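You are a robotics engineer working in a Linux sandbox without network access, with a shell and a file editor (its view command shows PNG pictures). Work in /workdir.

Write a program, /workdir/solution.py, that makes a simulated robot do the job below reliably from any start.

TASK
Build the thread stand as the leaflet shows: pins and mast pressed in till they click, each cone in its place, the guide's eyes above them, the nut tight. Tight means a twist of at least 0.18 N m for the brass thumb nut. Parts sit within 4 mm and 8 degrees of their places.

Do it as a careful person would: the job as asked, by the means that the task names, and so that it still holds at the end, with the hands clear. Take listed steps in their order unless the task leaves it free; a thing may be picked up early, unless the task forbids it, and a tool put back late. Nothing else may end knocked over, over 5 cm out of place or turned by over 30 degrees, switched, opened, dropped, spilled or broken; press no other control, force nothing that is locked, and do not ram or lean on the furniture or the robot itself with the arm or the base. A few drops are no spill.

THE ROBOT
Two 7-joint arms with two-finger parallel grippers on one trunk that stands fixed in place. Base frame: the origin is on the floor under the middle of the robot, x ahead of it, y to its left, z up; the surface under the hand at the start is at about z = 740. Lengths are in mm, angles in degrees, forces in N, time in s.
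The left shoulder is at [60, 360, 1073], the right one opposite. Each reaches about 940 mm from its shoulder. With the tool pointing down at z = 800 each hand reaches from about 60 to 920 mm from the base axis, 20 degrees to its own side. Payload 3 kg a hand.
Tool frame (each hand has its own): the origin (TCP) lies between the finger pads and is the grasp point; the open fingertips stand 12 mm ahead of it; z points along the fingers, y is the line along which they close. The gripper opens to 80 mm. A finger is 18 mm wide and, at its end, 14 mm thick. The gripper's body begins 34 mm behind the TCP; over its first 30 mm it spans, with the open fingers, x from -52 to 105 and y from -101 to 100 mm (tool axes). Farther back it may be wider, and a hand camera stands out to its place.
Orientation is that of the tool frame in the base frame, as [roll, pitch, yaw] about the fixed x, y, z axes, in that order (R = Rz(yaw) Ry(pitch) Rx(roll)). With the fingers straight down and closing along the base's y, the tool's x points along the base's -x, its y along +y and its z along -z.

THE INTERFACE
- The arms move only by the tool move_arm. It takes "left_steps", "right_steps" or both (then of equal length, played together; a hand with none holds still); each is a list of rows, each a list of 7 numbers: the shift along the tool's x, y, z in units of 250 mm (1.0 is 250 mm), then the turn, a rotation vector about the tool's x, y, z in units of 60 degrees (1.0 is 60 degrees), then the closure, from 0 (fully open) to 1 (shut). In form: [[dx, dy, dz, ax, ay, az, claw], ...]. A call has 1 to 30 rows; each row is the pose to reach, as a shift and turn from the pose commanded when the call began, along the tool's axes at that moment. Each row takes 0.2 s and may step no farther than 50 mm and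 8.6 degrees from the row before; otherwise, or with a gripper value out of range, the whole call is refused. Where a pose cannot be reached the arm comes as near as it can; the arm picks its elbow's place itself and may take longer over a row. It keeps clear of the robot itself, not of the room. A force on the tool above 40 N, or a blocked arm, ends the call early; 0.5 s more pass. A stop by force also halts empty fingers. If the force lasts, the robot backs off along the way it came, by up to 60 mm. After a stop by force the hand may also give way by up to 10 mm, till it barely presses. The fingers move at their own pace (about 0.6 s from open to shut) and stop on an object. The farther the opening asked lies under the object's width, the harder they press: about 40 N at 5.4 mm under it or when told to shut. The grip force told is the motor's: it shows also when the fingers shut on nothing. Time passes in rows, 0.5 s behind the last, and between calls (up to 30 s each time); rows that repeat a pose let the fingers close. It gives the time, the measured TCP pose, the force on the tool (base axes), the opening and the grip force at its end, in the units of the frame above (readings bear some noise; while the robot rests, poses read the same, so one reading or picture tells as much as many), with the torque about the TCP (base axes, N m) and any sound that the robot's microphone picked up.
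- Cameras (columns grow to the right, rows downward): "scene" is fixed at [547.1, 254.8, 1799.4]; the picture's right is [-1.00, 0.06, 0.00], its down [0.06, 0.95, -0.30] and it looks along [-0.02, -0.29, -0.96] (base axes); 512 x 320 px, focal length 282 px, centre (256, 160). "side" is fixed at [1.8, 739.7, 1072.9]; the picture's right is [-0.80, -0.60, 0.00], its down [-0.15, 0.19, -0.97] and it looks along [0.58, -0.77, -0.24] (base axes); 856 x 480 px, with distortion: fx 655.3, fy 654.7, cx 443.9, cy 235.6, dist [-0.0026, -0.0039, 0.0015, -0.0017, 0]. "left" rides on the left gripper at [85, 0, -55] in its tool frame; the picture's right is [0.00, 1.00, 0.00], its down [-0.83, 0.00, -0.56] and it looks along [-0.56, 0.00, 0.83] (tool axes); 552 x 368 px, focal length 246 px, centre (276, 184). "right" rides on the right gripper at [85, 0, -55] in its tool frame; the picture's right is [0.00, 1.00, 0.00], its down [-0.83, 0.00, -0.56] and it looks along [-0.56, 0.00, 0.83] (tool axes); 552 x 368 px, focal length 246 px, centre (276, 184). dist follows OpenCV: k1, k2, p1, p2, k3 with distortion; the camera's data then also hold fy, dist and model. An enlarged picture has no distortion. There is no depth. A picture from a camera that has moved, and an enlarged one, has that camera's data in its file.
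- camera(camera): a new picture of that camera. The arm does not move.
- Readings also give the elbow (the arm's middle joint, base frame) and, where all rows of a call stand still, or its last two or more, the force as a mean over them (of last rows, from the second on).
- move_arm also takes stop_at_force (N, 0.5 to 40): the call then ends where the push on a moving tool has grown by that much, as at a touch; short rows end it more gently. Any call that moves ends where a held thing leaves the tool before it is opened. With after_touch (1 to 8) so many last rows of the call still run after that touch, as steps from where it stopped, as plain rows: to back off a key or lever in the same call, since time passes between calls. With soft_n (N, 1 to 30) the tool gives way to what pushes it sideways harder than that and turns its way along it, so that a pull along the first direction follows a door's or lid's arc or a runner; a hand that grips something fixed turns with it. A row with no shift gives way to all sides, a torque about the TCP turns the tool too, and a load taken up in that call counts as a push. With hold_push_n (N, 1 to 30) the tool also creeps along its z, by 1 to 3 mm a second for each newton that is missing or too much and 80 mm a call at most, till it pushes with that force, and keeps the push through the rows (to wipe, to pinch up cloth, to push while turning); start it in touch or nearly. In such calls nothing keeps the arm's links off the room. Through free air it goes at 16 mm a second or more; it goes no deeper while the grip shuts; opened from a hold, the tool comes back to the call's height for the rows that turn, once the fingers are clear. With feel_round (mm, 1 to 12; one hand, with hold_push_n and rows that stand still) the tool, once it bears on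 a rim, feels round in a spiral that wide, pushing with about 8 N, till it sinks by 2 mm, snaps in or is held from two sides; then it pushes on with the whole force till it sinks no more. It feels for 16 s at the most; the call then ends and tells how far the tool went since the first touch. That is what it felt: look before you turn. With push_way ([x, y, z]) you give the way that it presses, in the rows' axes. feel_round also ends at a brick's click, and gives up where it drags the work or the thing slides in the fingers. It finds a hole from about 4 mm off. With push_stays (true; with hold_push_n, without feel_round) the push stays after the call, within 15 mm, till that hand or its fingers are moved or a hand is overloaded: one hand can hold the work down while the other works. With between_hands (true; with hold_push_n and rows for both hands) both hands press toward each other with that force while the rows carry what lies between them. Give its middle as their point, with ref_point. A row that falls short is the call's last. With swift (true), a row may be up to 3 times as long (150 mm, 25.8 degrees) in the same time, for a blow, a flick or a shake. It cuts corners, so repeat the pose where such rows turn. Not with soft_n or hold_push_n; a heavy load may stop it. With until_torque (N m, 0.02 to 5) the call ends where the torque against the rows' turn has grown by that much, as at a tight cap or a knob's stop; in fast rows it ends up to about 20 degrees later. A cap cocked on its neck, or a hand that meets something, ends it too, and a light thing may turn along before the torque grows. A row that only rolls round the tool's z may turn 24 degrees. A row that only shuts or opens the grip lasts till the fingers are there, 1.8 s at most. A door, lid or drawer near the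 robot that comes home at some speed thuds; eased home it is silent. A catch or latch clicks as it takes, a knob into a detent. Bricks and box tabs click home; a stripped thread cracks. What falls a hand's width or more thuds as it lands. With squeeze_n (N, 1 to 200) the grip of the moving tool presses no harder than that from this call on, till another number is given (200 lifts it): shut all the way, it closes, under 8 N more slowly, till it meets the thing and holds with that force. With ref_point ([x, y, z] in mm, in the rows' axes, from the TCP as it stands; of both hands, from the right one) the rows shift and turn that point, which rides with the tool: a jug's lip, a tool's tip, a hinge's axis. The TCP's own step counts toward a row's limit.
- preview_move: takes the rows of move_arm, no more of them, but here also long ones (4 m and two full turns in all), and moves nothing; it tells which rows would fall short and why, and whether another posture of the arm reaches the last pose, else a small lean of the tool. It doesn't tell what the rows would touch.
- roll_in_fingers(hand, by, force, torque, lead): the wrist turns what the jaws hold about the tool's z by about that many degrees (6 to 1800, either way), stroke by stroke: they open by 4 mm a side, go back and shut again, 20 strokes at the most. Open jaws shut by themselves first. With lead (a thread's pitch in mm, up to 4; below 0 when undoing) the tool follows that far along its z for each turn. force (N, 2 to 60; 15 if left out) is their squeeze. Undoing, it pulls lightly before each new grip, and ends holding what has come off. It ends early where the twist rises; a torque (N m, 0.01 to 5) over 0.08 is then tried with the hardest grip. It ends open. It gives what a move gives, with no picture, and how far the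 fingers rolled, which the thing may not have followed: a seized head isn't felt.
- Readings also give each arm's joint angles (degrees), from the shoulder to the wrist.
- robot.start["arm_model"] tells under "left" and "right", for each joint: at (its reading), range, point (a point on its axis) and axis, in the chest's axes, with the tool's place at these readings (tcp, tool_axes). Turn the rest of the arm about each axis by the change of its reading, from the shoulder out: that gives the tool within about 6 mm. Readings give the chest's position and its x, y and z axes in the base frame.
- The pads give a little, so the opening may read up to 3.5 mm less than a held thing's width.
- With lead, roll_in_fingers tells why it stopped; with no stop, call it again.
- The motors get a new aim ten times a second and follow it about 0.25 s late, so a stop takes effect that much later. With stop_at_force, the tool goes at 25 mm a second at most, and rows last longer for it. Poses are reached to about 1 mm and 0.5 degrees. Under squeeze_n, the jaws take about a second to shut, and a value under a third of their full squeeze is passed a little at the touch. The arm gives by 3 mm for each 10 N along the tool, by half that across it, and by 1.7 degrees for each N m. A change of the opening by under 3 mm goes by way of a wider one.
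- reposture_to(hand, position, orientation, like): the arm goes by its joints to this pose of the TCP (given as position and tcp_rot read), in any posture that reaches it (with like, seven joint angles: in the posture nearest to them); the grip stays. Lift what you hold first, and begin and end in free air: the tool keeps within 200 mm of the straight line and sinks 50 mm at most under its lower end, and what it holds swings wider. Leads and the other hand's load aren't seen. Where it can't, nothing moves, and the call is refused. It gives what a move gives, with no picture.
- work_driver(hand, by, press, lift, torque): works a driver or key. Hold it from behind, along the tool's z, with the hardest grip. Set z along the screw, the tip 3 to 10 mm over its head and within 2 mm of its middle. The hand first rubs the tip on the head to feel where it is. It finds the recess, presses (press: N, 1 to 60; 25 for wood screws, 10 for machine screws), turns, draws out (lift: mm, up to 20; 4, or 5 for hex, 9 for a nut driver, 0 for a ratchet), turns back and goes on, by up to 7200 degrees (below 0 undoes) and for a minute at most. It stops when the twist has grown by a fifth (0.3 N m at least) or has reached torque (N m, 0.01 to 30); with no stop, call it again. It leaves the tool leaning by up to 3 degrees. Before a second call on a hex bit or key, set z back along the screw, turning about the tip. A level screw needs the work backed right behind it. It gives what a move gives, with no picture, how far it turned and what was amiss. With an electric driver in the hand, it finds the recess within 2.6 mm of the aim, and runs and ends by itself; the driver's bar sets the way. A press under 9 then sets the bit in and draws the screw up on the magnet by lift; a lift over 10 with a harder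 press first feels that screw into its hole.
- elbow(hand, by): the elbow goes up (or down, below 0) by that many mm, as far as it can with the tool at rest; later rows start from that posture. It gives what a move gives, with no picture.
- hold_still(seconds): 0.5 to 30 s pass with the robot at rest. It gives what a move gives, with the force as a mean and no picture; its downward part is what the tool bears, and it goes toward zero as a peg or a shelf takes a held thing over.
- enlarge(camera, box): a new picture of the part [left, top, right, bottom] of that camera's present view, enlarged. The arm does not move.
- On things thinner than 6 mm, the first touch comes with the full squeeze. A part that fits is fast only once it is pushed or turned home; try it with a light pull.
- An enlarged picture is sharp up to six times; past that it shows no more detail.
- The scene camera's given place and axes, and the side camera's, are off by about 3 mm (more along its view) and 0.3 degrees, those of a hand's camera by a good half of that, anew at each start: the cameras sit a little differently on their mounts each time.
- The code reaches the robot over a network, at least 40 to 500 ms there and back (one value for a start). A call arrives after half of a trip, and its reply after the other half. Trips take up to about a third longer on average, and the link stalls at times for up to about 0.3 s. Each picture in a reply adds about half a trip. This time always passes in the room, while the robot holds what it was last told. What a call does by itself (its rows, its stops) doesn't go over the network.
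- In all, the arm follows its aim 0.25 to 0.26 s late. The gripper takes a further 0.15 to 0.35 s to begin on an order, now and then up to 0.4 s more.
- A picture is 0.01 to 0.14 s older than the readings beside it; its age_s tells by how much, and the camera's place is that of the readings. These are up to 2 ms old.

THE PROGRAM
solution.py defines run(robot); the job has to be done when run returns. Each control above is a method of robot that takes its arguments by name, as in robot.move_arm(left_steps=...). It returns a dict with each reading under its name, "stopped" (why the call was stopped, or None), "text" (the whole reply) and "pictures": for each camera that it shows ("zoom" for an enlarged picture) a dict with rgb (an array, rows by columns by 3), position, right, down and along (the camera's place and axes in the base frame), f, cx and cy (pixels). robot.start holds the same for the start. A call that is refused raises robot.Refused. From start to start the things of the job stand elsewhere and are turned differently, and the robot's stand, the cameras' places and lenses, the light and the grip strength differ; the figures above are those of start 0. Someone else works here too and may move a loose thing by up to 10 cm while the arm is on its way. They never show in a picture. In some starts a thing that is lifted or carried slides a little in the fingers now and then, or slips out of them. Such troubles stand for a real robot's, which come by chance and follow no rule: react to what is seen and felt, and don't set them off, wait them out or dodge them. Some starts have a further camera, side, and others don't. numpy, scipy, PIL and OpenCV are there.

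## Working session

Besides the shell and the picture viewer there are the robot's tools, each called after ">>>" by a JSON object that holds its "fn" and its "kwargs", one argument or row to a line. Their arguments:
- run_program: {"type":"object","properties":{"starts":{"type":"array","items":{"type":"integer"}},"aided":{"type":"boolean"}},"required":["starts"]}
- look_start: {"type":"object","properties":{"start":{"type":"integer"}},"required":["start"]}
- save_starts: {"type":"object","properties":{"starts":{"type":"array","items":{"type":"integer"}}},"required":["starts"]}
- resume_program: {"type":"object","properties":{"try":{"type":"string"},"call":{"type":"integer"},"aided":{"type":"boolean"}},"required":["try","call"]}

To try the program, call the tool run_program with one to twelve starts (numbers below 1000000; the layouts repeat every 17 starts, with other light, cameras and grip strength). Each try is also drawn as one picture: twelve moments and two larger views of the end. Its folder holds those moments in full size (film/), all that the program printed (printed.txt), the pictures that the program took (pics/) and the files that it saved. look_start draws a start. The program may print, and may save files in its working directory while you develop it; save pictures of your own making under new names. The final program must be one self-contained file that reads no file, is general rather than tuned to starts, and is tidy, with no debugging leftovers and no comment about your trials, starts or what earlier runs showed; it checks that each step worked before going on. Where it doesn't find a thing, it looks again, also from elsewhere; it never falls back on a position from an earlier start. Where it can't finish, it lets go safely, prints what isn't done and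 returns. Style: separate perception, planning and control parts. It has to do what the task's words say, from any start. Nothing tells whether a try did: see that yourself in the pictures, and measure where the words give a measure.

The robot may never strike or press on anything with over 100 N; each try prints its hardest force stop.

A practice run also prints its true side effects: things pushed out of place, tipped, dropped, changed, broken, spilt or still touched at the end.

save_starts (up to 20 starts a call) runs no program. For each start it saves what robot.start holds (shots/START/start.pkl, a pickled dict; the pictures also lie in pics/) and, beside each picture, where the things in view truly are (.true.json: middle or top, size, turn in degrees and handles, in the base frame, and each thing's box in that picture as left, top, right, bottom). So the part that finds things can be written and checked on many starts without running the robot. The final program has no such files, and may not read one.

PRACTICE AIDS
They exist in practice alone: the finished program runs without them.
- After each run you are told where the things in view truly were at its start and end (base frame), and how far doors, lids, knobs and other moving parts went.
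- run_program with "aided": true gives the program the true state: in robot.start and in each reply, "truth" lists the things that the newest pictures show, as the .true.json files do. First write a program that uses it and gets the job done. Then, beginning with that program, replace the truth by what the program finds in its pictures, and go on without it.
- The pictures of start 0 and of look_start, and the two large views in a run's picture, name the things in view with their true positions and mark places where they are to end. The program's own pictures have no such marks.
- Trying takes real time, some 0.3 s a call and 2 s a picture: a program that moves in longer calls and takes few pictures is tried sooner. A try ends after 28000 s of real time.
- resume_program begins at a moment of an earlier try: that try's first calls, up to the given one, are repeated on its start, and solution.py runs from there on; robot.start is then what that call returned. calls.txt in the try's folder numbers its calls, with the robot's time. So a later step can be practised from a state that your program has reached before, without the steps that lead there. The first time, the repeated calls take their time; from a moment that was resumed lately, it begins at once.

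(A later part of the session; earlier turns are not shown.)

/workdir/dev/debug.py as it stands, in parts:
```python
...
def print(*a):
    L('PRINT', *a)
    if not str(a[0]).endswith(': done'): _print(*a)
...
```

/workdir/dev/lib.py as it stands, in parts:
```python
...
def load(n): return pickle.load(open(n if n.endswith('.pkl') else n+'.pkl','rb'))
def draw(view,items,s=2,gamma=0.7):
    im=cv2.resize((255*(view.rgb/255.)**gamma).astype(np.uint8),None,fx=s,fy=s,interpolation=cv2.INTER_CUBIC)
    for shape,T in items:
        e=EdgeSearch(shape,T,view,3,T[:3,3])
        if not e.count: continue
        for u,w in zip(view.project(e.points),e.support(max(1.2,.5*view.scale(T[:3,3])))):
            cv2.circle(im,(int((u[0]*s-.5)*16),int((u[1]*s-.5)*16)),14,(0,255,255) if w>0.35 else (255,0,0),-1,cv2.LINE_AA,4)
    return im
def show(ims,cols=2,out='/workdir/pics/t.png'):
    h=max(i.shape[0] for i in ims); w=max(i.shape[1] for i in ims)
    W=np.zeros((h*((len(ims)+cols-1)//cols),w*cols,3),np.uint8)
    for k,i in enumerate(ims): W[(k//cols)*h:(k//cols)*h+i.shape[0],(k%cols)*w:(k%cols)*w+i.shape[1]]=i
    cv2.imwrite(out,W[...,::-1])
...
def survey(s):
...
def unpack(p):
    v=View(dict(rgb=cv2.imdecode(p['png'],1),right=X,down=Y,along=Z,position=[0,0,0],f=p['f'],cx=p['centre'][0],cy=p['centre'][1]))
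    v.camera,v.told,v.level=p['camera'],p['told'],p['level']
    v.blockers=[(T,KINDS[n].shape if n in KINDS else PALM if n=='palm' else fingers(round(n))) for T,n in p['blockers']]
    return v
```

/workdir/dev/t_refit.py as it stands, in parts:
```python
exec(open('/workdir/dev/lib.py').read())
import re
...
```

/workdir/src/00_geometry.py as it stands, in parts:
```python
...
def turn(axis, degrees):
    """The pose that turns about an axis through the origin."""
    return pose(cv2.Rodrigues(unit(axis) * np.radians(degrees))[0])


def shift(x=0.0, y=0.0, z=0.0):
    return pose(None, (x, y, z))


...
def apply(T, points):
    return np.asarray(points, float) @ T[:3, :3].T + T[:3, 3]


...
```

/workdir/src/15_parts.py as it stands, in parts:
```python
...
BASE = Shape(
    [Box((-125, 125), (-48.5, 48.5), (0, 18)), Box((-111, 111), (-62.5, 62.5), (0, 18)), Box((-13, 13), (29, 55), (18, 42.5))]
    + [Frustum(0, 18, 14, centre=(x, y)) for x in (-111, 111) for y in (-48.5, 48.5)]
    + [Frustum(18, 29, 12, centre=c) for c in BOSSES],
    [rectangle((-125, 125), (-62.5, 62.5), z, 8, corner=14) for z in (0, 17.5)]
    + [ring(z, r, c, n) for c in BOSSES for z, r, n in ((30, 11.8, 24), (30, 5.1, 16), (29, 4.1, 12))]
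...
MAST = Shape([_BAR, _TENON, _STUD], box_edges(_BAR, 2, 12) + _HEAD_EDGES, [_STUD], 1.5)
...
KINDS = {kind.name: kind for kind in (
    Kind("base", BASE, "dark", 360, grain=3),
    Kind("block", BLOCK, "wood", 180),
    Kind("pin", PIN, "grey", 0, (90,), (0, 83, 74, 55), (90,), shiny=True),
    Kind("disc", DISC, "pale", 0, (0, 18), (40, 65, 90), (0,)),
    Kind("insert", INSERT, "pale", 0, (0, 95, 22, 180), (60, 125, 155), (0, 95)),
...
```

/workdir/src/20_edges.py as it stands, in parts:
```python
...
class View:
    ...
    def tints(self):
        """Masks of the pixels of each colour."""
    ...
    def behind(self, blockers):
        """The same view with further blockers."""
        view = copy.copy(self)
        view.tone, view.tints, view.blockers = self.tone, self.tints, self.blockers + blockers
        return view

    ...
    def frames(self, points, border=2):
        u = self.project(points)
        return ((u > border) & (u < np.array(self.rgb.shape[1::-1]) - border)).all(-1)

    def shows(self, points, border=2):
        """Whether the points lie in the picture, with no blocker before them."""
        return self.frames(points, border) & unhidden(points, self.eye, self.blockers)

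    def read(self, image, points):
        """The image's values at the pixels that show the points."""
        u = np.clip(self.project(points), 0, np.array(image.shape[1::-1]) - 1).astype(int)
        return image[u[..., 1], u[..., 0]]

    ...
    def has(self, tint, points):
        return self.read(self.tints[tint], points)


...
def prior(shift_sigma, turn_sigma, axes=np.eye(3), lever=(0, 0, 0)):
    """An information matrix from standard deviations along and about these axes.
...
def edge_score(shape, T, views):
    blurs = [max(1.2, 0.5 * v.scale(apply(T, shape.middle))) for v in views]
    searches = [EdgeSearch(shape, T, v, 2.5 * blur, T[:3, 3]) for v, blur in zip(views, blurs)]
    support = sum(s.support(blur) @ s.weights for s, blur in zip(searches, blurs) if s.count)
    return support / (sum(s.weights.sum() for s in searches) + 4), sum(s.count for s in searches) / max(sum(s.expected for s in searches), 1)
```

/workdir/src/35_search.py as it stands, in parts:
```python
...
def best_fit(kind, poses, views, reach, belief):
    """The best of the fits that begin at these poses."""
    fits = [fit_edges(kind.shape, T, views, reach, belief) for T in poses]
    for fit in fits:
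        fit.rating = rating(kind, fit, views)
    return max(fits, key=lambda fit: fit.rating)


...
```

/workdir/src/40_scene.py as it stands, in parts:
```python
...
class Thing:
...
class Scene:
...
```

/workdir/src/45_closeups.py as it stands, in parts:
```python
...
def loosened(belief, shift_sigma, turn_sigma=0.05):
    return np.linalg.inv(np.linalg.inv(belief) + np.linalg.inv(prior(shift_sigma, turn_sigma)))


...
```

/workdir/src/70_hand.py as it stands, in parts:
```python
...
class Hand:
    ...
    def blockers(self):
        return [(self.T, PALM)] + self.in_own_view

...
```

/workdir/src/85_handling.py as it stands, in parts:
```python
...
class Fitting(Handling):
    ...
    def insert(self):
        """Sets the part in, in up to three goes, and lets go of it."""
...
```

View /workdir/pics/t.png

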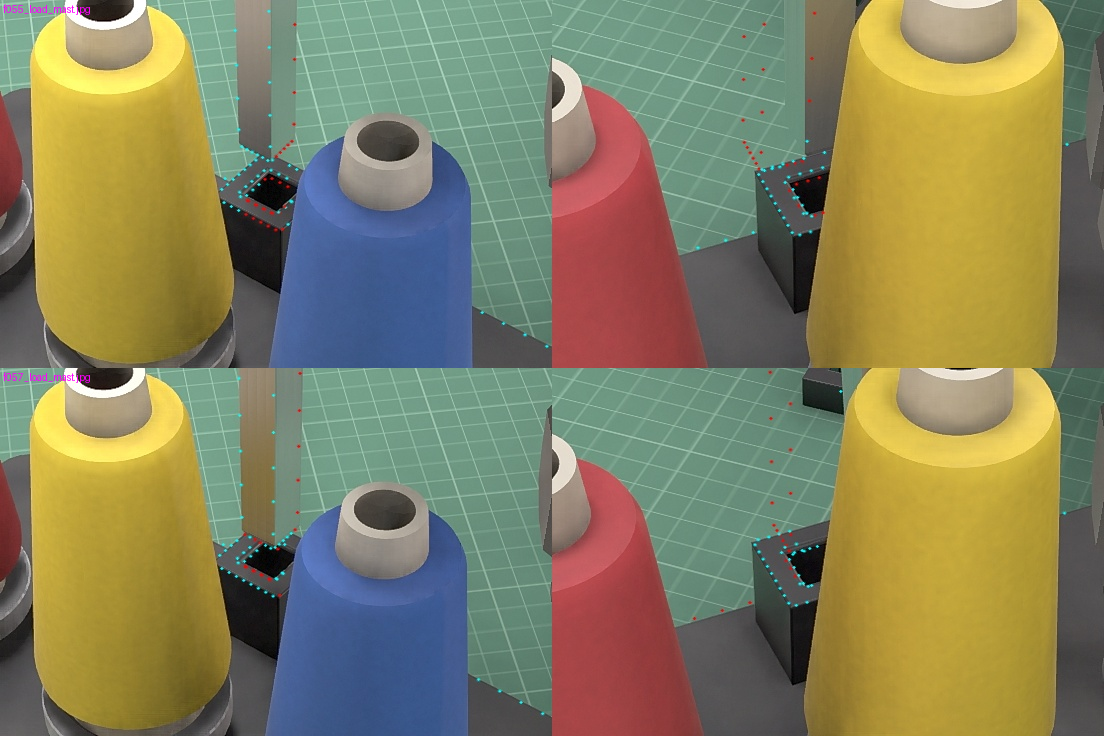

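```bash
cd /workdir && for r in runs/022_* runs/027_* runs/030_* runs/033_start4[37]; do grep -a "load mast" $r/log.txt | grep -a -v "at \[[ 0-9.-]* 76[5-9]\.[0-9 ]*\]" | sed -E "s/^/${r:5} /; s/load mast//; s/at \[[^]]*\]//" | cut -c1-150; done; cat src/55_room.py | sed -n '/^def station/,$p'
```

```text
022_start35 f051  r 0.43 seen 0.17  d [-0.24 -0.29  0.44] [ 0.1  0.6 -0.6] sd [0.6 1.8 0.7] tilt 0.8 ERR [-0.3 -0.8  0.5] tilt 0
022_start35 f052  r 0.46 seen 0.17  d [ 0.21  0.32 -1.17] [ 0.1 -0.5  0.4] sd [0.6 1.6 0.7] tilt 0.3 ERR [ 0.2 -0.6 -1. ] tilt 0
022_start36 f054  r 0.41 seen 0.16  d [-0.38 -0.45  1.03] [-0.4  0.4 -0.2] sd [0.6 2.3 0.7] tilt 0.7 ERR [-0.4 -1.6 -0.8] tilt 0
022_start36 f055  r 0.49 seen 0.17  d [0.3  0.41 1.06] [-0.  -0.3 -0. ] sd [0.6 1.7 0.7] tilt 0.1 ERR [-0.  -0.3  0.3] tilt 0
022_start39 f079  r 0.46 seen 0.15  d [0.09 3.2  1.62] [ 3.  -0.1  0. ] sd [0.6 2.5 0.8] tilt 3.1 ERR [ 0.1 -0.3  1.4] tilt 3
022_start39 f080  r 0.47 seen 0.16  d [ 0.11 -0.48  0.36] [ 0.4 -0.1  0. ] sd [0.6 2.4 0.8] tilt 0.2 ERR [ 0.5 -0.5  1.6] tilt 1
022_start39 f083  r 0.52 seen 0.86  d [-0.2  -0.18 -0.5 ] [ 0.1 -0.1 -0. ] sd [0.6 0.6 0.7] tilt 0.1 ERR [-0.5  0.2 -0.2] tilt 0
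022_start39 f084  r 0.52 seen 0.60  d [ 0.24  0.06 -0.16] [-0.  0. -0.] sd [0.6 0.6 0.6] tilt 0.1 ERR [-0.2  0.3 -0.3] tilt 0
022_start39 f087  r 0.42 seen 0.19  d [ 0.11 -0.28 -0.47] [ 0.1  0.1 -0. ] sd [0.7 0.6 0.6] tilt 0.2 ERR [-0.1 -0.  -0.8] tilt 0
022_start39 f088  r 0.42 seen 0.19  d [ 0.14 -0.2   0.25] [ 0.  0. -0.] sd [0.7 0.6 0.6] tilt 0.2 ERR [ 0.  -0.2 -0.5] tilt 0
022_start39 f089  r 0.39 seen 0.19  d [ 0.28  0.04 -0.12] [-0.   0.1 -0. ] sd [0.7 0.6 0.6] tilt 0.2 ERR [ 0.3 -0.2 -0.7] tilt 0
022_start44 f065  r 0.41 seen 0.15  d [0.07 0.1  1.54] [ 0.3 -0.1 -0. ] sd [0.6 3.1 0.7] tilt 0.5 ERR [ 0.5 -0.7  0.8] tilt 1
022_start44 f066  r 0.43 seen 0.17  d [ 0.02  0.04 -0.04] [ 0.3 -0.   0.1] sd [0.6 3.1 0.8] tilt 0.4 ERR [-0.4 -0.9  0.6] tilt 0
027_start34 f056  r 0.46 seen 0.15  d [ 0.02 -0.42  0.5 ] [ 0.  -0.1  0.1] sd [0.6 2.9 0.8] tilt 0.1 ERR [-0.1 -0.   0.2] tilt 0
027_start34 f057  r 0.45 seen 0.18  d [-0.19  0.86 -3.73] [ 0.1  0.5 -0.2] sd [0.6 3.1 1.3] tilt 0.2 ERR [-0.1  1.  -3.5] tilt 0
027_start34 f058  r 0.43 seen 0.18  d [0.01 0.69 0.44] [-1.   0.  -0.1] sd [0.6 3.1 1.6] tilt 1.1 ERR [-0.6  1.  -3.2] tilt 0
027_start34 f066  r 0.31 seen 0.33  d [ 0.58  0.   -1.18] [-0.   0.2 -0. ] sd [0.7 0.6 0.6] tilt 0.4 ERR [ 0.7 -0.  -2.5] tilt 0
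027_start38 f051  r 0.46 seen 0.15  d [-0.11  0.62  3.2 ] [ 0.   0.2 -0. ] sd [0.6 3.  0.7] tilt 0.2 ERR [ 0.1 -0.   0.8] tilt 0
027_start38 f052  r 0.49 seen 0.17  d [0.1  0.15 0.08] [ 0.2 -0.2  0.1] sd [0.6 2.6 0.7] tilt 0.8 ERR [ 0.1 -0.3  0.5] tilt 1
027_start40 f055  r 0.42 seen 0.15  d [-0.46  0.72 -2.11] [-0.7  0.2 -0.1] sd [0.9 2.4 0.8] tilt 0.9 ERR [-0.1 -0.4 -2.5] tilt 1
027_start40 f056  r 0.48 seen 0.19  d [ 0.1  -0.82  0.36] [-0.   0.4 -0.7] sd [1.  2.7 1.2] tilt 0.7 ERR [-0.2 -1.8 -3. ] tilt 0
030_start41 f061  r 0.45 seen 0.17  d [ 0.13 -4.4   0.69] [-2.9 -0.1  0.1] sd [0.6 1.7 0.8] tilt 2.8 ERR [ 0.5 -0.4  0.7] tilt 3
030_start41 f062  r 0.47 seen 0.19  d [-1.11 -0.13 -3.11] [0.6 1.1 0.8] sd [0.6 2.  0.9] tilt 1.2 ERR [-0.9 -0.8 -2.6] tilt 0
030_start41 f063  r 0.46 seen 0.17  d [0.88 0.28 2.94] [-0.7 -0.7  0.1] sd [0.6 1.6 0.8] tilt 1.3 ERR [ 0.3 -0.1  0.2] tilt 2
030_start42 f074  r 0.42 seen 0.18  d [-0.21  0.01 -2.34] [1.6 0.7 0. ] sd [0.9 2.9 0.8] tilt 2.0 ERR [ 0.6 -4.2 -1.7] tilt 1
030_start42 f075  r 0.40 seen 0.18  d [-0.09  0.5   2.3 ] [ 0.7  0.1 -0.1] sd [0.8 2.3 0.7] tilt 0.7 ERR [ 0.7 -4.3  0.4] tilt 1
030_start45 f064  r 0.44 seen 0.16  d [-0.22  0.93  0.27] [ 0.2  0.3 -0.3] sd [0.7 2.6 0.9] tilt 0.2 ERR [ 0.3 -0.8 -1.4] tilt 0
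030_start45 f065  r 0.46 seen 0.18  d [ 0.13 -0.45  2.33] [ 1.3 -0.1  0.4] sd [0.7 2.7 0.7] tilt 1.2 ERR [-0.3 -1.8  0.7] tilt 1
030_start46 f074  r 0.46 seen 0.16  d [-0.02  2.14  1.55] [ 2.8 -0.   0.1] sd [0.6 2.9 0.8] tilt 2.9 ERR [ 0.4 -1.1  0.7] tilt 2
030_start46 f075  r 0.47 seen 0.17  d [-0.04  0.09  0.25] [-0.   0.1  0. ] sd [0.6 2.5 0.7] tilt 0.4 ERR [ 0.  -0.4  0.3] tilt 0
033_start43 f053  r 0.44 seen 0.16  d [-0.06  0.45  1.5 ] [ 0.1  0.1 -0. ] sd [0.6 3.1 0.7] tilt 0.5 ERR [-0.1  0.8  0.2] tilt 0
033_start43 f054  r 0.48 seen 0.17  d [-0.02 -0.06  0.14] [0.1 0.  0.1] sd [0.6 2.8 0.7] tilt 0.1 ERR [0.4 0.5 0.2] tilt 0
033_start43 f058  r 0.56 seen 0.91  d [ 0.32  0.05 -0.22] [-0.   0.1  0. ] sd [0.6 0.6 0.7] tilt 0.1 ERR [-0.6  0.6 -0.2] tilt 0
033_start43 f059  r 0.50 seen 0.60  d [ 0.1  -0.04 -0.  ] [-0.  0.  0.] sd [0.6 0.6 0.6] tilt 0.1 ERR [-0.5  0.6 -0.2] tilt 0
033_start43 f062  r 0.41 seen 0.19  d [ 0.54 -0.07  0.14] [ 0.   0.1 -0. ] sd [0.7 0.6 0.6] tilt 0.1 ERR [ 0.1  0.5 -0. ] tilt 0
033_start43 f063  r 0.41 seen 0.19  d [-0.1   0.   -0.38] [-0.  0. -0.] sd [0.7 0.6 0.6] tilt 0.1 ERR [-0.   0.5 -0.4] tilt 0
033_start47 f060  r 0.41 seen 0.16  d [ 0.01 -0.4   0.1 ] [ 0.8 -0.   0.2] sd [0.6 3.1 0.9] tilt 0.8 ERR [ 0.1 -0.4  0.8] tilt 0
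033_start47 f061  r 0.46 seen 0.18  d [-0.14  0.01 -2.49] [-0.6  0.3 -0.2] sd [0.6 3.1 1.2] tilt 0.8 ERR [-0.4  0.3 -2.1] tilt 1
033_start47 f062  r 0.45 seen 0.16  d [ 0.14 -0.77  2.83] [ 0.5 -0.3  0.1] sd [0.6 2.7 0.8] tilt 0.4 ERR [-0.4 -0.6  0.2] tilt 0
def station(arm, room, target, azimuth, slant, distance):
    """A free pose within reach from which the camera looks at the target about that way, or None."""
    changes = sorted(((more, turned, share) for more in (0, 7, 14, 21, -10) for turned in (0, 20, -20, 40, -40) for share in (1, 0.88, 1.15)),
                     key=lambda c: abs(c[0]) + abs(c[1]) / 2 + 70 * abs(c[2] - 1))
    poses = [looking_at(target, azimuth + turned, slant + more, distance * share) for more, turned, share in changes]
    postures, strains = arm.solve(poses)
    return next((T for T, posture, strain in zip(poses, postures, strains) if strain < 0.9 and room.to_all(arm, posture, T) > 25), None)


def in_picture(tool, point):
    """Whether the hand camera's picture shows the point, well inside and off the fingers' sides."""
    x, y, depth = apply(inverse(tool @ CAMERA), point)
    return abs(x) < (0.7 if y < 0.1 * depth else 0.25) * depth and -0.65 * depth < y < 0.5 * depth


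def sight(eye, target, subjects, blockers, reach=30.0):
    """The least share, over the subjects, of their edges round the target that can be seen from the eye."""
    shares = []
    for thing in subjects:
        points = apply(thing.T, thing.shape.edges(apply(inverse(thing.T), eye))[0])
        distances = np.linalg.norm(points - target, axis=1)
        points = points[distances < distances.min(initial=1e3) + reach]
        others = [b for b in blockers if b[1] is not thing.shape or b[0] is not thing.T]
        shares.append(unhidden(points, eye, others).sum() / (len(points) + 1))
    return 0.7 * min(shares) + 0.3 * np.mean(shares)


def viewpoints(arm, now, target, subjects, blockers, room, eyes, slants=(50, 65, 80)):
    """Tool poses from which a free hand sees the subjects at the target, the best first.

    It is better to look from another side than the eyes that have looked already.
    """
    poses = [now] + [looking_at(target, azimuth, slant, distance, 18 if slant > 40 else 5)
                     for azimuth in range(0, 360, 20) for slant in slants for distance in (300, 390, 480)]
    postures, strains = arm.solve(poses)
    rated = []
    for T, posture, strain in zip(poses, postures, strains):
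        eye = (T @ CAMERA)[:3, 3]
        if strain > 0.9 or not in_picture(T, target) or norm(eye - target) > 500:
            continue
        clear = room.to_all(arm, posture, T)
        if clear > 25:
            apart = min([np.sin(np.radians(angle_between(eye - target, other - target))) for other in eyes], default=1)
            effort = 0.3 * strain + (FAR - clear) / 100 + norm(eye - target) / 1500 + (0.12 + gap(T, now)[0] / 4000) * (T is not now)
            rated.append((effort - 1.5 * sight(eye, target, subjects, blockers) - 0.9 * apart, T))
    return [T for _, T in sorted(rated, key=lambda r: r[0])]
```

```bash
cd /workdir && export OMP_NUM_THREADS=1 OPENBLAS_NUM_THREADS=1; cat dev/t_refit.py; cat dev/fv.py; cat > /tmp/m1.py <<'E'
import sys; sys.path.insert(0,'/workdir/dev')
from lib import *
cv2.setNumThreads(1)
d=load('/workdir/runs/033_start49/fits/f055'); V=[unpack(p) for p in d['views']]; sc=Scene(d['mat']); sc.things=[Thing(KINDS[n],T) for n,T in d['things']]
i,T,b,o=d['est'][0]; th=sc.things[i]; print('prior foot',T[:3,3])
ims=[]
for v in V:
    v2=v.behind(sc.blockers(but=[th])); bl=loosened(b,v.doubt)
    f=best_fit(th.kind,[T],[v2],4,bl); g=best_fit(th.kind,o,[v2],4,bl)
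    print(v.eye, f.rating,f.seen,f.T[:3,3],'|',g.rating,g.seen,g.T[:3,3], edge_score(MAST,T,[v2]))
    ims+= [draw(v2,[(MAST,A)],2)[::-1,::-1][0:450,300:800] for A in (T,f.T,g.T)]
show(ims,3)
E
python3 /tmp/m1.py
```

```text
exec(open('/workdir/dev/lib.py').read())
import re
ims=[]
for run in sys.argv[1:]:
    log=open(f'runs/{run}/log.txt').read(); out=[]
    for f in sorted(glob.glob(f'runs/{run}/fits/*_post_*.pkl')):
        if '_on_' in f: continue
        d=load(f); tag=os.path.basename(f)[:-4]; m=re.search(tag+r'.*ERR \[(.*)\] tilt (\d+)',log); err=np.array(m.group(1).split(),float)
        kind=KINDS[d['kind']]; true=apply(d['T'],kind.shape.middle)-err; V=[unpack(p) for p in d['views']]
        if len(V)>2: continue
        h=load(glob.glob(f'runs/{run}/fits/f{int(tag[1:4])-2:03d}*.pkl')[0]); W=[unpack(p) for p in h['views']]
        V[1].doubt=W[1].doubt=1.2; t0=time.time()
        host=post_estimate(Thing(kind,aligned(d['T0'],Z))); part=held_estimate(KINDS[h['kind']],h['tool'],inverse(h['tool'])@h['T0'])
        a,b=measure([part,host],[W,V]); fs=[fit_view(host,v) for v in V]
        out.append(f"{tag[1:4]} r{a.rating:.2f} {fs[0].rating:.2f}/{fs[1].rating:.2f} t{angle_between(b.T[:3,2],Z):.1f}({m.group(2)}) e{norm((apply(b.T,kind.shape.middle)-true)[:2]):.1f} {time.time()-t0:.1f}s")
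        if run.endswith('t0') and int(tag[1:4]) in (23,29,35,79,85,93,101,127):
            u=np.maximum(V[0].project(apply(b.T,[0,0,85])).astype(int)*5,150); ims.append(draw(V[0],[(PIN,b.T)],5)[u[1]-150:u[1]+150,u[0]-150:u[0]+150])
    print(run,' | '.join(out))
show(ims,4)
"""fv.py RUN n n n .. [-s scale] : stack the fit pictures"""
import sys,glob,cv2,numpy as np
a=sys.argv[1:]; sc=1
if '-s' in a: i=a.index('-s'); sc=float(a[i+1]); del a[i:i+2]
run=a[0]; ims=[]
for n in a[1:]:
    r=run
    if ':' in n: r,n=n.split(':')
    im=cv2.imread(glob.glob(f'/workdir/runs/{r}/fits/f{int(n):03d}_*.jpg')[0])
    for k in range(im.shape[1]//552):
        t=im[:,k*552:(k+1)*552].copy(); cv2.putText(t,n,(5,20),0,.7,(0,0,255),2); ims.append(cv2.resize(t,None,fx=sc,fy=sc,interpolation=cv2.INTER_AREA))
cols=min(len(ims),2 if sc>.8 else 3 if sc>.6 else 4)
while len(ims)%cols: ims.append(0*ims[0])
cv2.imwrite('/workdir/pics/t.png',np.vstack([np.hstack(ims[i:i+cols]) for i in range(0,len(ims),cols)]))
prior foot [528.06 -17.4  808.89]
[ 592.2   342.84 1099.07] 0.3206213143695621 0.1509433962264151 [529.84 -19.28 808.99] | 0.3267257483232598 0.15723270440251572 [528.91 -24.72 804.62] (np.float64(0.14110795336053225), 0.1509433962264151)
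[ 807.95   83.42 1042.97] 0.17548517310776846 0.10204081632653061 [529.54 -18.69 808.75] | 0.23562562779949428 0.1597222222222222 [543.63 -25.36 813.32] (np.float64(0.07572830227805205), 0.10204081632653061)
```

View /workdir/pics/t.png

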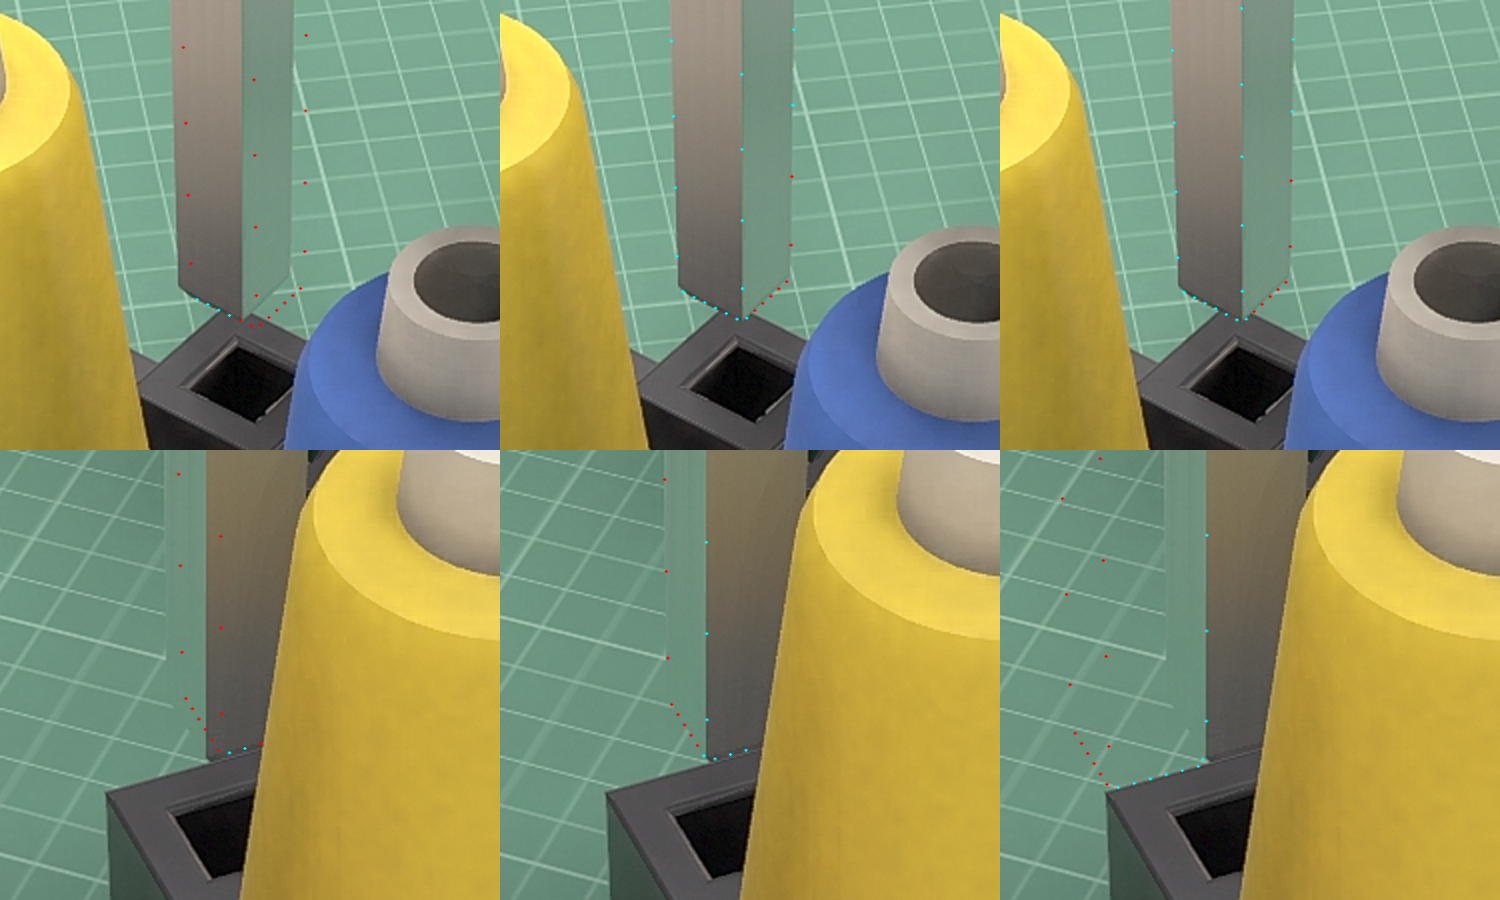

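```bash
cd /workdir && export OMP_NUM_THREADS=1 OPENBLAS_NUM_THREADS=1; for r in runs/022_* runs/027_* runs/030_* runs/033_start4[37]; do grep -a "seat guide" $r/log.txt | sed -E "s/^/${r:5} /; s/at \[[^]]*\]//" | cut -c1-150; done; cat > /tmp/b1.py <<'E'
import sys; sys.path.insert(0,'/workdir/dev')
from lib import *
import lib
cv2.setNumThreads(1)
d=load('/workdir/runs/033_start48/stock001'); V=[unpack(p) for p in d['views']]; sc=Scene(d['mat']); k=KINDS['base']
print([v.level for v in V][::9])
T=shift(656,132,749)@turn(Z,93)
W=[v for v in V if v.shows(apply(T,BASE.core),-10).any()]
f=best_fit(k,[T],W,5,prior([5,5,.3],[.2,.2,8])); print(f.rating,f.score,f.T[:3,3],len(W))
print([round(v.has('dark',apply(T,BASE.core))[v.shows(apply(T,BASE.core))].mean(),2) for v in W])
print([v.read(v.rgb,apply(T,[[60,30,18]]))[0] for v in W])
show([draw(v,[(BASE,f.T)],1,1) for v in W[:6]],3)
E
python3 /tmp/b1.py
```

```text
022_start35 f058 seat guide r 0.56 seen 0.97  d [ 0.1   0.38 -0.53] [ 3.1  3.2 -0.3] sd [1.  1.1 1. ] tilt 4.7 ERR [0.8 0.4 2. ] tilt 8
022_start36 f062 seat guide r 0.59 seen 0.94  d [ 0.39 -0.46  0.04] [ 0.3  6.6 -0.3] sd [1.  1.2 1.1] tilt 6.8 ERR [ 0.9 -0.8  2.5] tilt 8
022_start36 f063 seat guide r 0.45 seen 0.95  d [ 0.26 -0.62  0.33] [-1.   5.6 -0.8] sd [1.  1.2 1.1] tilt 5.9 ERR [ 0.8 -1.   2.8] tilt 8
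022_start36 f064 seat guide r 0.48 seen 0.98  d [-0.16 -0.23 -2.99] [ 0.5  3.8 -0.3] sd [1.2 1.1 1.5] tilt 3.9 ERR [ 0.4 -0.6 -4.5] tilt 13
022_start39 f085 seat guide r 0.67 seen 0.98  d [ 0.09  0.34 -3.38] [-0.5 -6.7  0.3] sd [0.9 1.1 1. ] tilt 6.6 ERR [ 0.4  0.6 -0.3] tilt 8
022_start44 f071 seat guide r 0.61 seen 0.98  d [-0.02  0.33 -2.51] [-3.7 -1.1  1.7] sd [1.1 1.3 1.1] tilt 3.8 ERR [-1.2  0.3  0.6] tilt 8
027_start34 f063 seat guide r 0.65 seen 0.95  d [ 0.23  0.38 -2.96] [-0.7 -6.6 -0.8] sd [0.9 1.1 1. ] tilt 6.9 ERR [ 0.9  0.1 -0.2] tilt 8
027_start38 f057 seat guide r 0.64 seen 0.96  d [-0.2  -0.33 -3.03] [ 0.4 -7.7  0.3] sd [1.1 1.1 0.9] tilt 7.9 ERR [-0.7  1.  -0.2] tilt 8
027_start40 f061 seat guide r 0.39 seen 0.98  d [ 0.13  0.03 -1.16] [2.8 3.1 3.1] sd [1.2 1.3 1.1] tilt 4.3 ERR [-0.1 -0.3  1.6] tilt 8
027_start40 f062 seat guide r 0.33 seen 0.98  d [-0.22  0.86  0.49] [3.1 2.8 2.6] sd [1.1 1.2 1.1] tilt 4.2 ERR [-0.4  0.6  3.2] tilt 8
030_start41 f071 seat guide r 0.37 seen 0.99  d [-0.33  0.53 -2.46] [ 1.1 -4.4 -0.4] sd [1.  1.1 1. ] tilt 4.6 ERR [-0.5 -0.5  0.5] tilt 8
030_start41 f072 seat guide r 0.37 seen 0.99  d [-0.34  0.54 -2.51] [ 1.1 -4.4 -0.4] sd [1.  1.1 1. ] tilt 4.6 ERR [-0.6 -0.5  0.5] tilt 8
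030_start42 f080 seat guide r 0.72 seen 0.95  d [ 0.01 -0.61 -3.04] [ 2.3 -7.1  0.5] sd [0.9 1.1 1. ] tilt 7.4 ERR [ 0.4 -0.3 -0.2] tilt 8
030_start45 f072 seat guide r 0.63 seen 0.97  d [ 0.3 -0.2 -2.9] [ 0.8 -7.2  0.2] sd [0.9 1.  0.9] tilt 7.6 ERR [-0.9 -0.5 -0. ] tilt 8
030_start46 f082 seat guide r 0.69 seen 0.98  d [ 0.04 -0.03 -3.05] [ 0.  -7.4  0.2] sd [0.9 1.1 1. ] tilt 7.5 ERR [-0.3 -0.2 -0.4] tilt 172
033_start43 f060 seat guide r 0.69 seen 0.99  d [-0.25  0.37 -3.01] [-0.6 -6.   0.5] sd [1.  1.1 1. ] tilt 6.2 ERR [-1.3  0.5 -0.3] tilt 7
033_start47 f070 seat guide r 0.57 seen 0.98  d [-0.21  0.51 -2.85] [-0.6 -6.5  0.1] sd [1.  1.1 1. ] tilt 6.7 ERR [ 0.3  0.8 -0.1] tilt 8
[93.0, 121.0]
0.3524898794684166 0.5858046092117971 [656.24 131.83 749.  ] 13
[np.float64(0.0), np.float64(0.0), np.float64(0.0), np.float64(0.14), np.float64(0.0), np.float64(0.0), np.float64(0.0), np.float64(1.0), np.float64(1.0), np.float64(0.9), np.float64(1.0), np.float64(0.8), np.float64(1.0)]
[array([74, 65, 60], dtype=uint8), array([81, 70, 65], dtype=uint8), array([79, 69, 63], dtype=uint8), array([81, 70, 65], dtype=uint8), array([66, 57, 53], dtype=uint8), array([76, 66, 61], dtype=uint8), array([103,  90,  82], dtype=uint8), array([97, 90, 83], dtype=uint8), array([111, 103,  98], dtype=uint8), array([122, 114, 107], dtype=uint8), array([21, 20, 15], dtype=uint8), array([106,  98,  91], dtype=uint8), array([110, 103,  97], dtype=uint8)]
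```

View /workdir/pics/t.png

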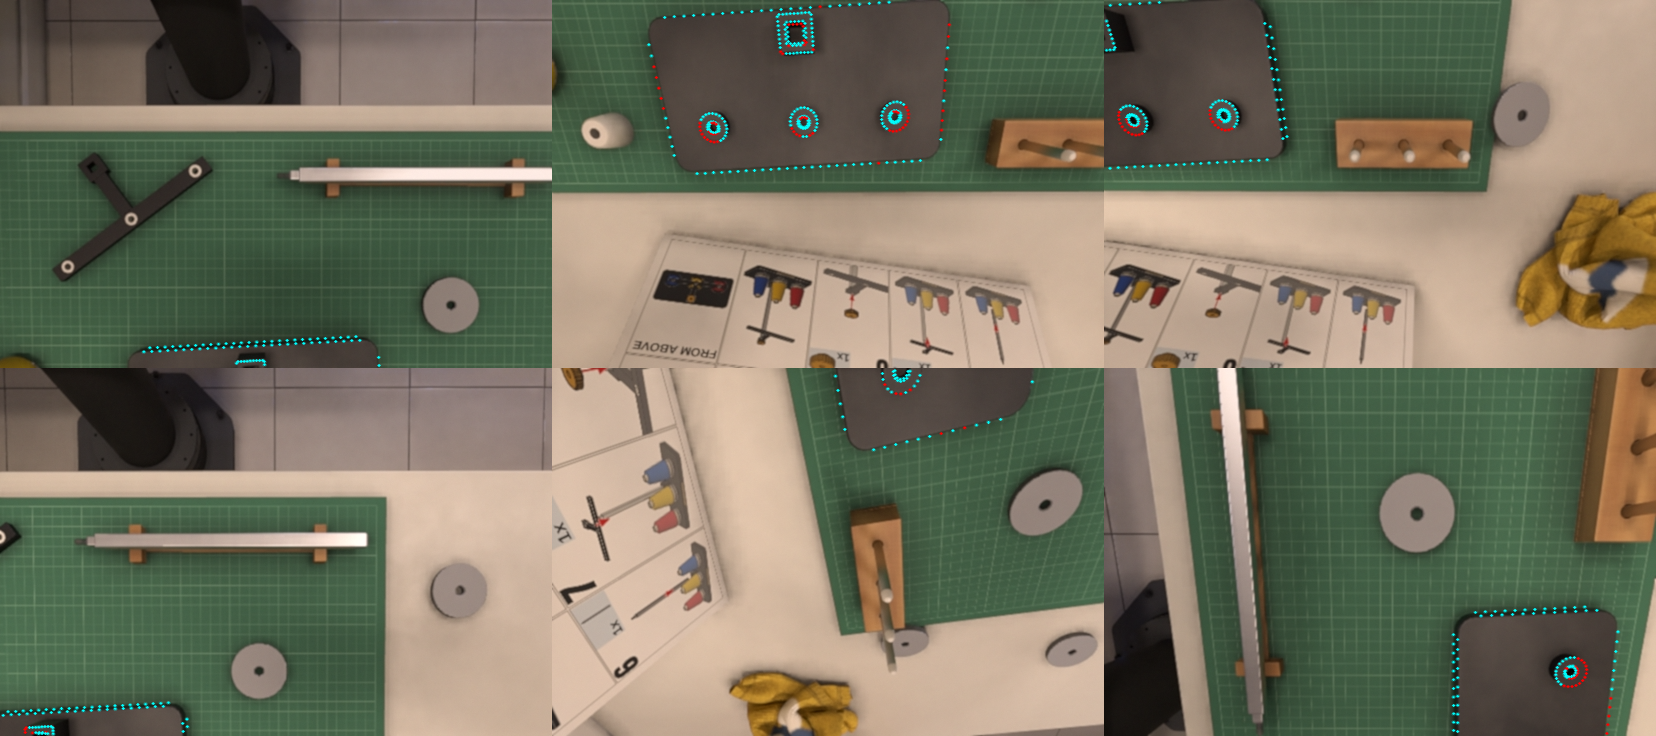

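```bash
cd /workdir && export OMP_NUM_THREADS=1 OPENBLAS_NUM_THREADS=1; ls runs/*/stock001.pkl | wc -l; ls data | tr '\n' ' '; cat > dev/t_wb.py <<'E'
import sys; sys.path.insert(0,'/workdir/dev')
from lib import *
cv2.setNumThreads(1)
def sets():
    for f in sorted(glob.glob('/workdir/runs/*/stock001.pkl')):
        d=load(f)
        if len(d['views'])<14 or 'truth' not in d or not d['truth']: continue
        V=[unpack(p) for p in d['views']]; yield f.split('/')[-2],V,d['truth'],d['mat']
    for s in range(17):
        if os.path.exists(f'/workdir/data/survey{s}.pkl'):
            V,fl,tr,_=survey(s); yield f'survey{s}',V,tr,fl.mat
rows=[]
for name,V,tr,mat in sets():
    for lv in sorted({v.level for v in V}):
        W=[v for v in V if v.level==lv]
        g=np.median(np.concatenate([v.rgb[v.tints['green']] for v in W]),0)+2
        def col(key,dz,off=(0,0)):
            P=np.array([np.array(o['centre'])+[*off,dz] for o in tr if key in o['name'] and (o['tilt']<10 or key=='xx')]).reshape(-1,3)
            c=[v.read(cv2.GaussianBlur(v.rgb,(0,0),1),P[v.frames(P,10)]) for v in W]; c=np.concatenate(c)
            return np.median(c,0)+2 if len(c) else np.full(3,np.nan)
        cs=dict(mat=g,base=col('stand base',-4,(12,12)),disc=col('disc',4,(12,12)),ins=col('insert',0),red=col('red',0),yel=col('yellow',0),blue=col('blue',0))
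        rows.append((name,cs))
        print(f'{name:13s}',' '.join(f"{k} {c[1]:3.0f} {c[0]/c[1]:.2f} {c[2]/c[1]:.2f} |" for k,c in cs.items()))
pickle.dump(rows,open('/tmp/wb.pkl','wb'))
E
python3 dev/t_wb.py
```

```text
28
cal.pkl scene0.pkl scene1.pkl scene10.pkl scene11.pkl scene12.pkl scene13.pkl scene14.pkl scene15.pkl scene16.pkl scene2.pkl scene3.pkl scene4.pkl scene5.pkl scene6.pkl scene7.pkl scene8.pkl scene9.pkl survey0.pkl survey1.pkl survey10.pkl survey11.pkl survey12.pkl survey13.pkl survey14.pkl survey15.pkl survey16.pkl survey2.pkl survey3.pkl survey4.pkl survey5.pkl survey6.pkl survey7.pkl survey8.pkl survey9.pkl 030_start41   mat  78 0.63 0.79 | base  67 0.98 1.00 | disc 106 0.99 1.00 | ins 141 1.01 0.91 | red  28 3.58 1.04 | yel 111 1.22 0.19 | blue  64 0.79 1.55 |
030_start41   mat  86 0.65 0.79 | base  64 1.04 1.00 | disc 126 1.02 1.00 | ins 193 1.04 0.94 | red nan nan nan | yel nan nan nan | blue  71 0.80 1.65 |
030_start42   mat  91 0.64 0.77 | base  76 1.03 0.96 | disc 118 1.02 0.97 | ins 182 1.03 0.91 | red nan nan nan | yel nan nan nan | blue nan nan nan |
030_start42   mat  98 0.63 0.78 | base  78 1.01 0.98 | disc nan nan nan | ins 148 1.03 0.90 | red  36 3.19 1.03 | yel 122 1.13 0.29 | blue  58 0.57 1.91 |
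030_start45   mat  94 0.62 0.79 | base  64 1.00 1.00 | disc 124 0.99 1.01 | ins 195 1.01 0.95 | red nan nan nan | yel nan nan nan | blue nan nan nan |
030_start45   mat  97 0.65 0.80 | base  71 1.01 1.00 | disc nan nan nan | ins 181 1.04 0.94 | red  32 3.34 1.06 | yel 165 1.16 0.38 | blue  67 0.87 1.79 |
030_start46   mat 118 0.64 0.77 | base  96 1.02 0.96 | disc 163 1.00 0.98 | ins nan nan nan | red nan nan nan | yel nan nan nan | blue nan nan nan |
030_start46   mat 124 0.65 0.74 | base  92 1.02 0.93 | disc nan nan nan | ins 181 1.06 0.88 | red  41 3.68 1.00 | yel 158 1.20 0.22 | blue nan nan nan |
033_start43   mat  96 0.61 0.78 | base  87 0.99 0.99 | disc 129 0.99 1.00 | ins 134 0.99 0.91 | red nan nan nan | yel 129 1.19 0.20 | blue  66 0.64 1.67 |
033_start43   mat 108 0.66 0.78 | base  86 1.06 0.98 | disc 148 1.04 0.99 | ins  58 0.97 0.81 | red nan nan nan | yel nan nan nan | blue nan nan nan |
033_start47   mat 111 0.63 0.80 | base  88 0.99 1.01 | disc nan nan nan | ins 172 1.01 0.92 | red  33 3.79 1.12 | yel 101 1.20 0.29 | blue  97 0.80 1.39 |
033_start47   mat 117 0.65 0.77 | base 102 1.01 0.95 | disc 158 1.00 0.97 | ins 241 1.02 0.93 | red nan nan nan | yel nan nan nan | blue nan nan nan |
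033_start48   mat  95 0.72 0.74 | base  67 1.15 0.91 | disc 135 1.12 0.93 | ins 186 1.15 0.88 | red nan nan nan | yel nan nan nan | blue nan nan nan |
033_start48   mat 123 0.69 0.75 | base  94 1.07 0.93 | disc nan nan nan | ins 210 1.03 0.90 | red 104 1.56 0.88 | yel 176 1.27 0.25 | blue nan nan nan |
033_start49   mat 100 0.64 0.80 | base  86 1.03 1.01 | disc nan nan nan | ins 180 1.04 0.94 | red  68 1.63 0.90 | yel 162 1.22 0.29 | blue  83 0.77 1.75 |
033_start49   mat 120 0.65 0.81 | base  80 1.04 1.01 | disc 160 1.02 1.03 | ins 222 1.03 0.95 | red  43 3.84 1.09 | yel nan nan nan | blue nan nan nan |
survey0       mat  88 0.62 0.82 | base  72 0.99 1.01 | disc nan nan nan | ins 151 1.00 0.95 | red  31 3.65 1.10 | yel nan nan nan | blue 157 1.02 0.92 |
survey0       mat  98 0.63 0.79 | base  70 1.00 0.97 | disc 134 0.99 0.99 | ins nan nan nan | red nan nan nan | yel nan nan nan | blue nan nan nan |
survey1       mat  89 0.65 0.75 | base  66 1.02 0.94 | disc 130 1.05 0.95 | ins 158 1.03 0.91 | red nan nan nan | yel nan nan nan | blue nan nan nan |
survey1       mat  91 0.64 0.74 | base  67 1.01 0.93 | disc nan nan nan | ins 112 1.06 0.85 | red nan nan nan | yel 142 1.16 0.41 | blue  56 0.62 1.78 |
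survey2       mat  83 0.63 0.81 | base  62 0.99 0.99 | disc 114 0.97 1.01 | ins 178 1.01 0.96 | red nan nan nan | yel nan nan nan | blue nan nan nan |
survey2       mat  86 0.64 0.79 | base  77 1.02 0.99 | disc nan nan nan | ins 154 1.04 0.94 | red  29 3.83 1.03 | yel nan nan nan | blue nan nan nan |
survey3       mat  93 0.61 0.77 | base  76 0.99 0.95 | disc 125 0.98 0.98 | ins 182 0.99 0.91 | red nan nan nan | yel 114 1.19 0.18 | blue  96 0.74 1.67 |
survey3       mat  95 0.64 0.74 | base  64 1.00 0.94 | disc nan nan nan | ins 162 1.04 0.88 | red 112 1.39 0.87 | yel 127 1.22 0.29 | blue  46 0.59 1.78 |
survey4       mat  93 0.66 0.78 | base  77 1.05 0.97 | disc 134 1.02 0.99 | ins nan nan nan | red nan nan nan | yel 138 1.23 0.21 | blue nan nan nan |
survey4       mat  95 0.67 0.77 | base  58 1.07 1.00 | disc nan nan nan | ins nan nan nan | red  96 1.29 0.85 | yel 154 1.25 0.39 | blue  53 0.81 1.55 |
survey5       mat 105 0.69 0.76 | base  84 1.09 0.96 | disc nan nan nan | ins 147 1.10 0.86 | red  70 2.51 0.96 | yel 146 1.28 0.28 | blue nan nan nan |
survey5       mat 114 0.64 0.78 | base 100 1.03 0.97 | disc 141 1.01 0.99 | ins 113 1.04 0.89 | red nan nan nan | yel nan nan nan | blue nan nan nan |
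survey6       mat 106 0.69 0.73 | base  84 1.08 0.92 | disc nan nan nan | ins 104 1.12 0.82 | red  34 3.82 0.94 | yel 129 1.15 0.80 | blue  84 0.63 1.54 |
survey6       mat 123 0.65 0.74 | base  55 1.02 0.91 | disc 156 1.02 0.94 | ins 198 1.02 0.87 | red nan nan nan | yel nan nan nan | blue nan nan nan |
survey7       mat  87 0.63 0.78 | base  66 1.02 0.99 | disc 125 1.01 1.01 | ins nan nan nan | red nan nan nan | yel nan nan nan | blue  58 0.57 1.97 |
survey7       mat  89 0.66 0.79 | base  77 1.04 0.97 | disc 129 1.03 0.99 | ins 159 1.06 0.92 | red  40 2.90 1.01 | yel 140 1.21 0.33 | blue  83 0.77 1.71 |
survey8       mat  99 0.63 0.81 | base  81 0.99 1.01 | disc 124 0.98 1.01 | ins 163 1.01 0.95 | red nan nan nan | yel nan nan nan | blue nan nan nan |
survey8       mat 109 0.63 0.82 | base  64 1.02 1.03 | disc nan nan nan | ins 181 1.04 0.97 | red  34 3.43 1.10 | yel 153 1.20 0.32 | blue  58 0.93 1.43 |
survey9       mat 127 0.60 0.82 | base 112 0.96 1.02 | disc 183 0.96 1.03 | ins 246 0.98 0.97 | red nan nan nan | yel nan nan nan | blue nan nan nan |
survey9       mat 233 0.63 0.85 | base 194 0.96 1.04 | disc nan nan nan | ins 256 1.00 1.00 | red nan nan nan | yel 256 1.00 0.51 | blue 148 0.66 1.73 |
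survey10      mat  99 0.62 0.80 | base  63 0.98 0.98 | disc 159 0.98 1.01 | ins 168 0.99 0.93 | red nan nan nan | yel nan nan nan | blue  52 0.54 2.04 |
survey10      mat 105 0.62 0.79 | base  69 0.99 1.00 | disc 175 0.98 0.99 | ins 119 1.00 0.91 | red  84 1.19 0.88 | yel 121 1.16 0.23 | blue  86 0.73 1.70 |
survey11      mat  88 0.62 0.80 | base  56 1.02 1.02 | disc nan nan nan | ins 166 1.02 0.94 | red  40 2.77 1.05 | yel 105 1.11 0.75 | blue  63 0.65 1.84 |
survey11      mat  91 0.64 0.80 | base  57 1.02 1.02 | disc 106 1.02 1.01 | ins 166 1.04 0.96 | red nan nan nan | yel nan nan nan | blue nan nan nan |
survey12      mat  87 0.62 0.80 | base  50 1.00 1.04 | disc nan nan nan | ins 164 1.02 0.94 | red  32 2.68 1.03 | yel  82 1.27 0.24 | blue nan nan nan |
survey12      mat 100 0.63 0.82 | base  82 1.01 1.02 | disc 130 1.01 1.04 | ins nan nan nan | red nan nan nan | yel nan nan nan | blue nan nan nan |
survey13      mat  97 0.64 0.78 | base  66 1.02 1.01 | disc nan nan nan | ins 157 1.03 0.92 | red  64 1.22 0.86 | yel 138 1.12 0.60 | blue  64 0.68 1.86 |
survey13      mat 100 0.62 0.80 | base  73 0.99 0.99 | disc 136 0.99 1.00 | ins 206 1.01 0.95 | red nan nan nan | yel nan nan nan | blue nan nan nan |
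survey14      mat 100 0.61 0.80 | base nan nan nan | disc nan nan nan | ins 177 0.99 0.94 | red  48 2.28 0.99 | yel 102 1.20 0.47 | blue nan nan nan |
survey14      mat 108 0.62 0.81 | base  64 0.98 1.02 | disc 143 0.98 1.03 | ins 187 0.99 0.96 | red nan nan nan | yel nan nan nan | blue nan nan nan |
survey15      mat  85 0.64 0.78 | base  53 1.04 0.96 | disc 125 1.02 0.98 | ins 164 1.01 0.93 | red  45 1.02 0.87 | yel 119 1.23 0.55 | blue  52 0.58 1.96 |
survey16      mat 101 0.63 0.75 | base  58 1.02 0.97 | disc nan nan nan | ins 153 1.04 0.88 | red  38 2.39 0.94 | yel 100 1.23 0.17 | blue nan nan nan |
survey16      mat 116 0.64 0.78 | base  97 1.01 0.96 | disc 159 1.00 0.97 | ins nan nan nan | red nan nan nan | yel 172 1.20 0.24 | blue nan nan nan |
```

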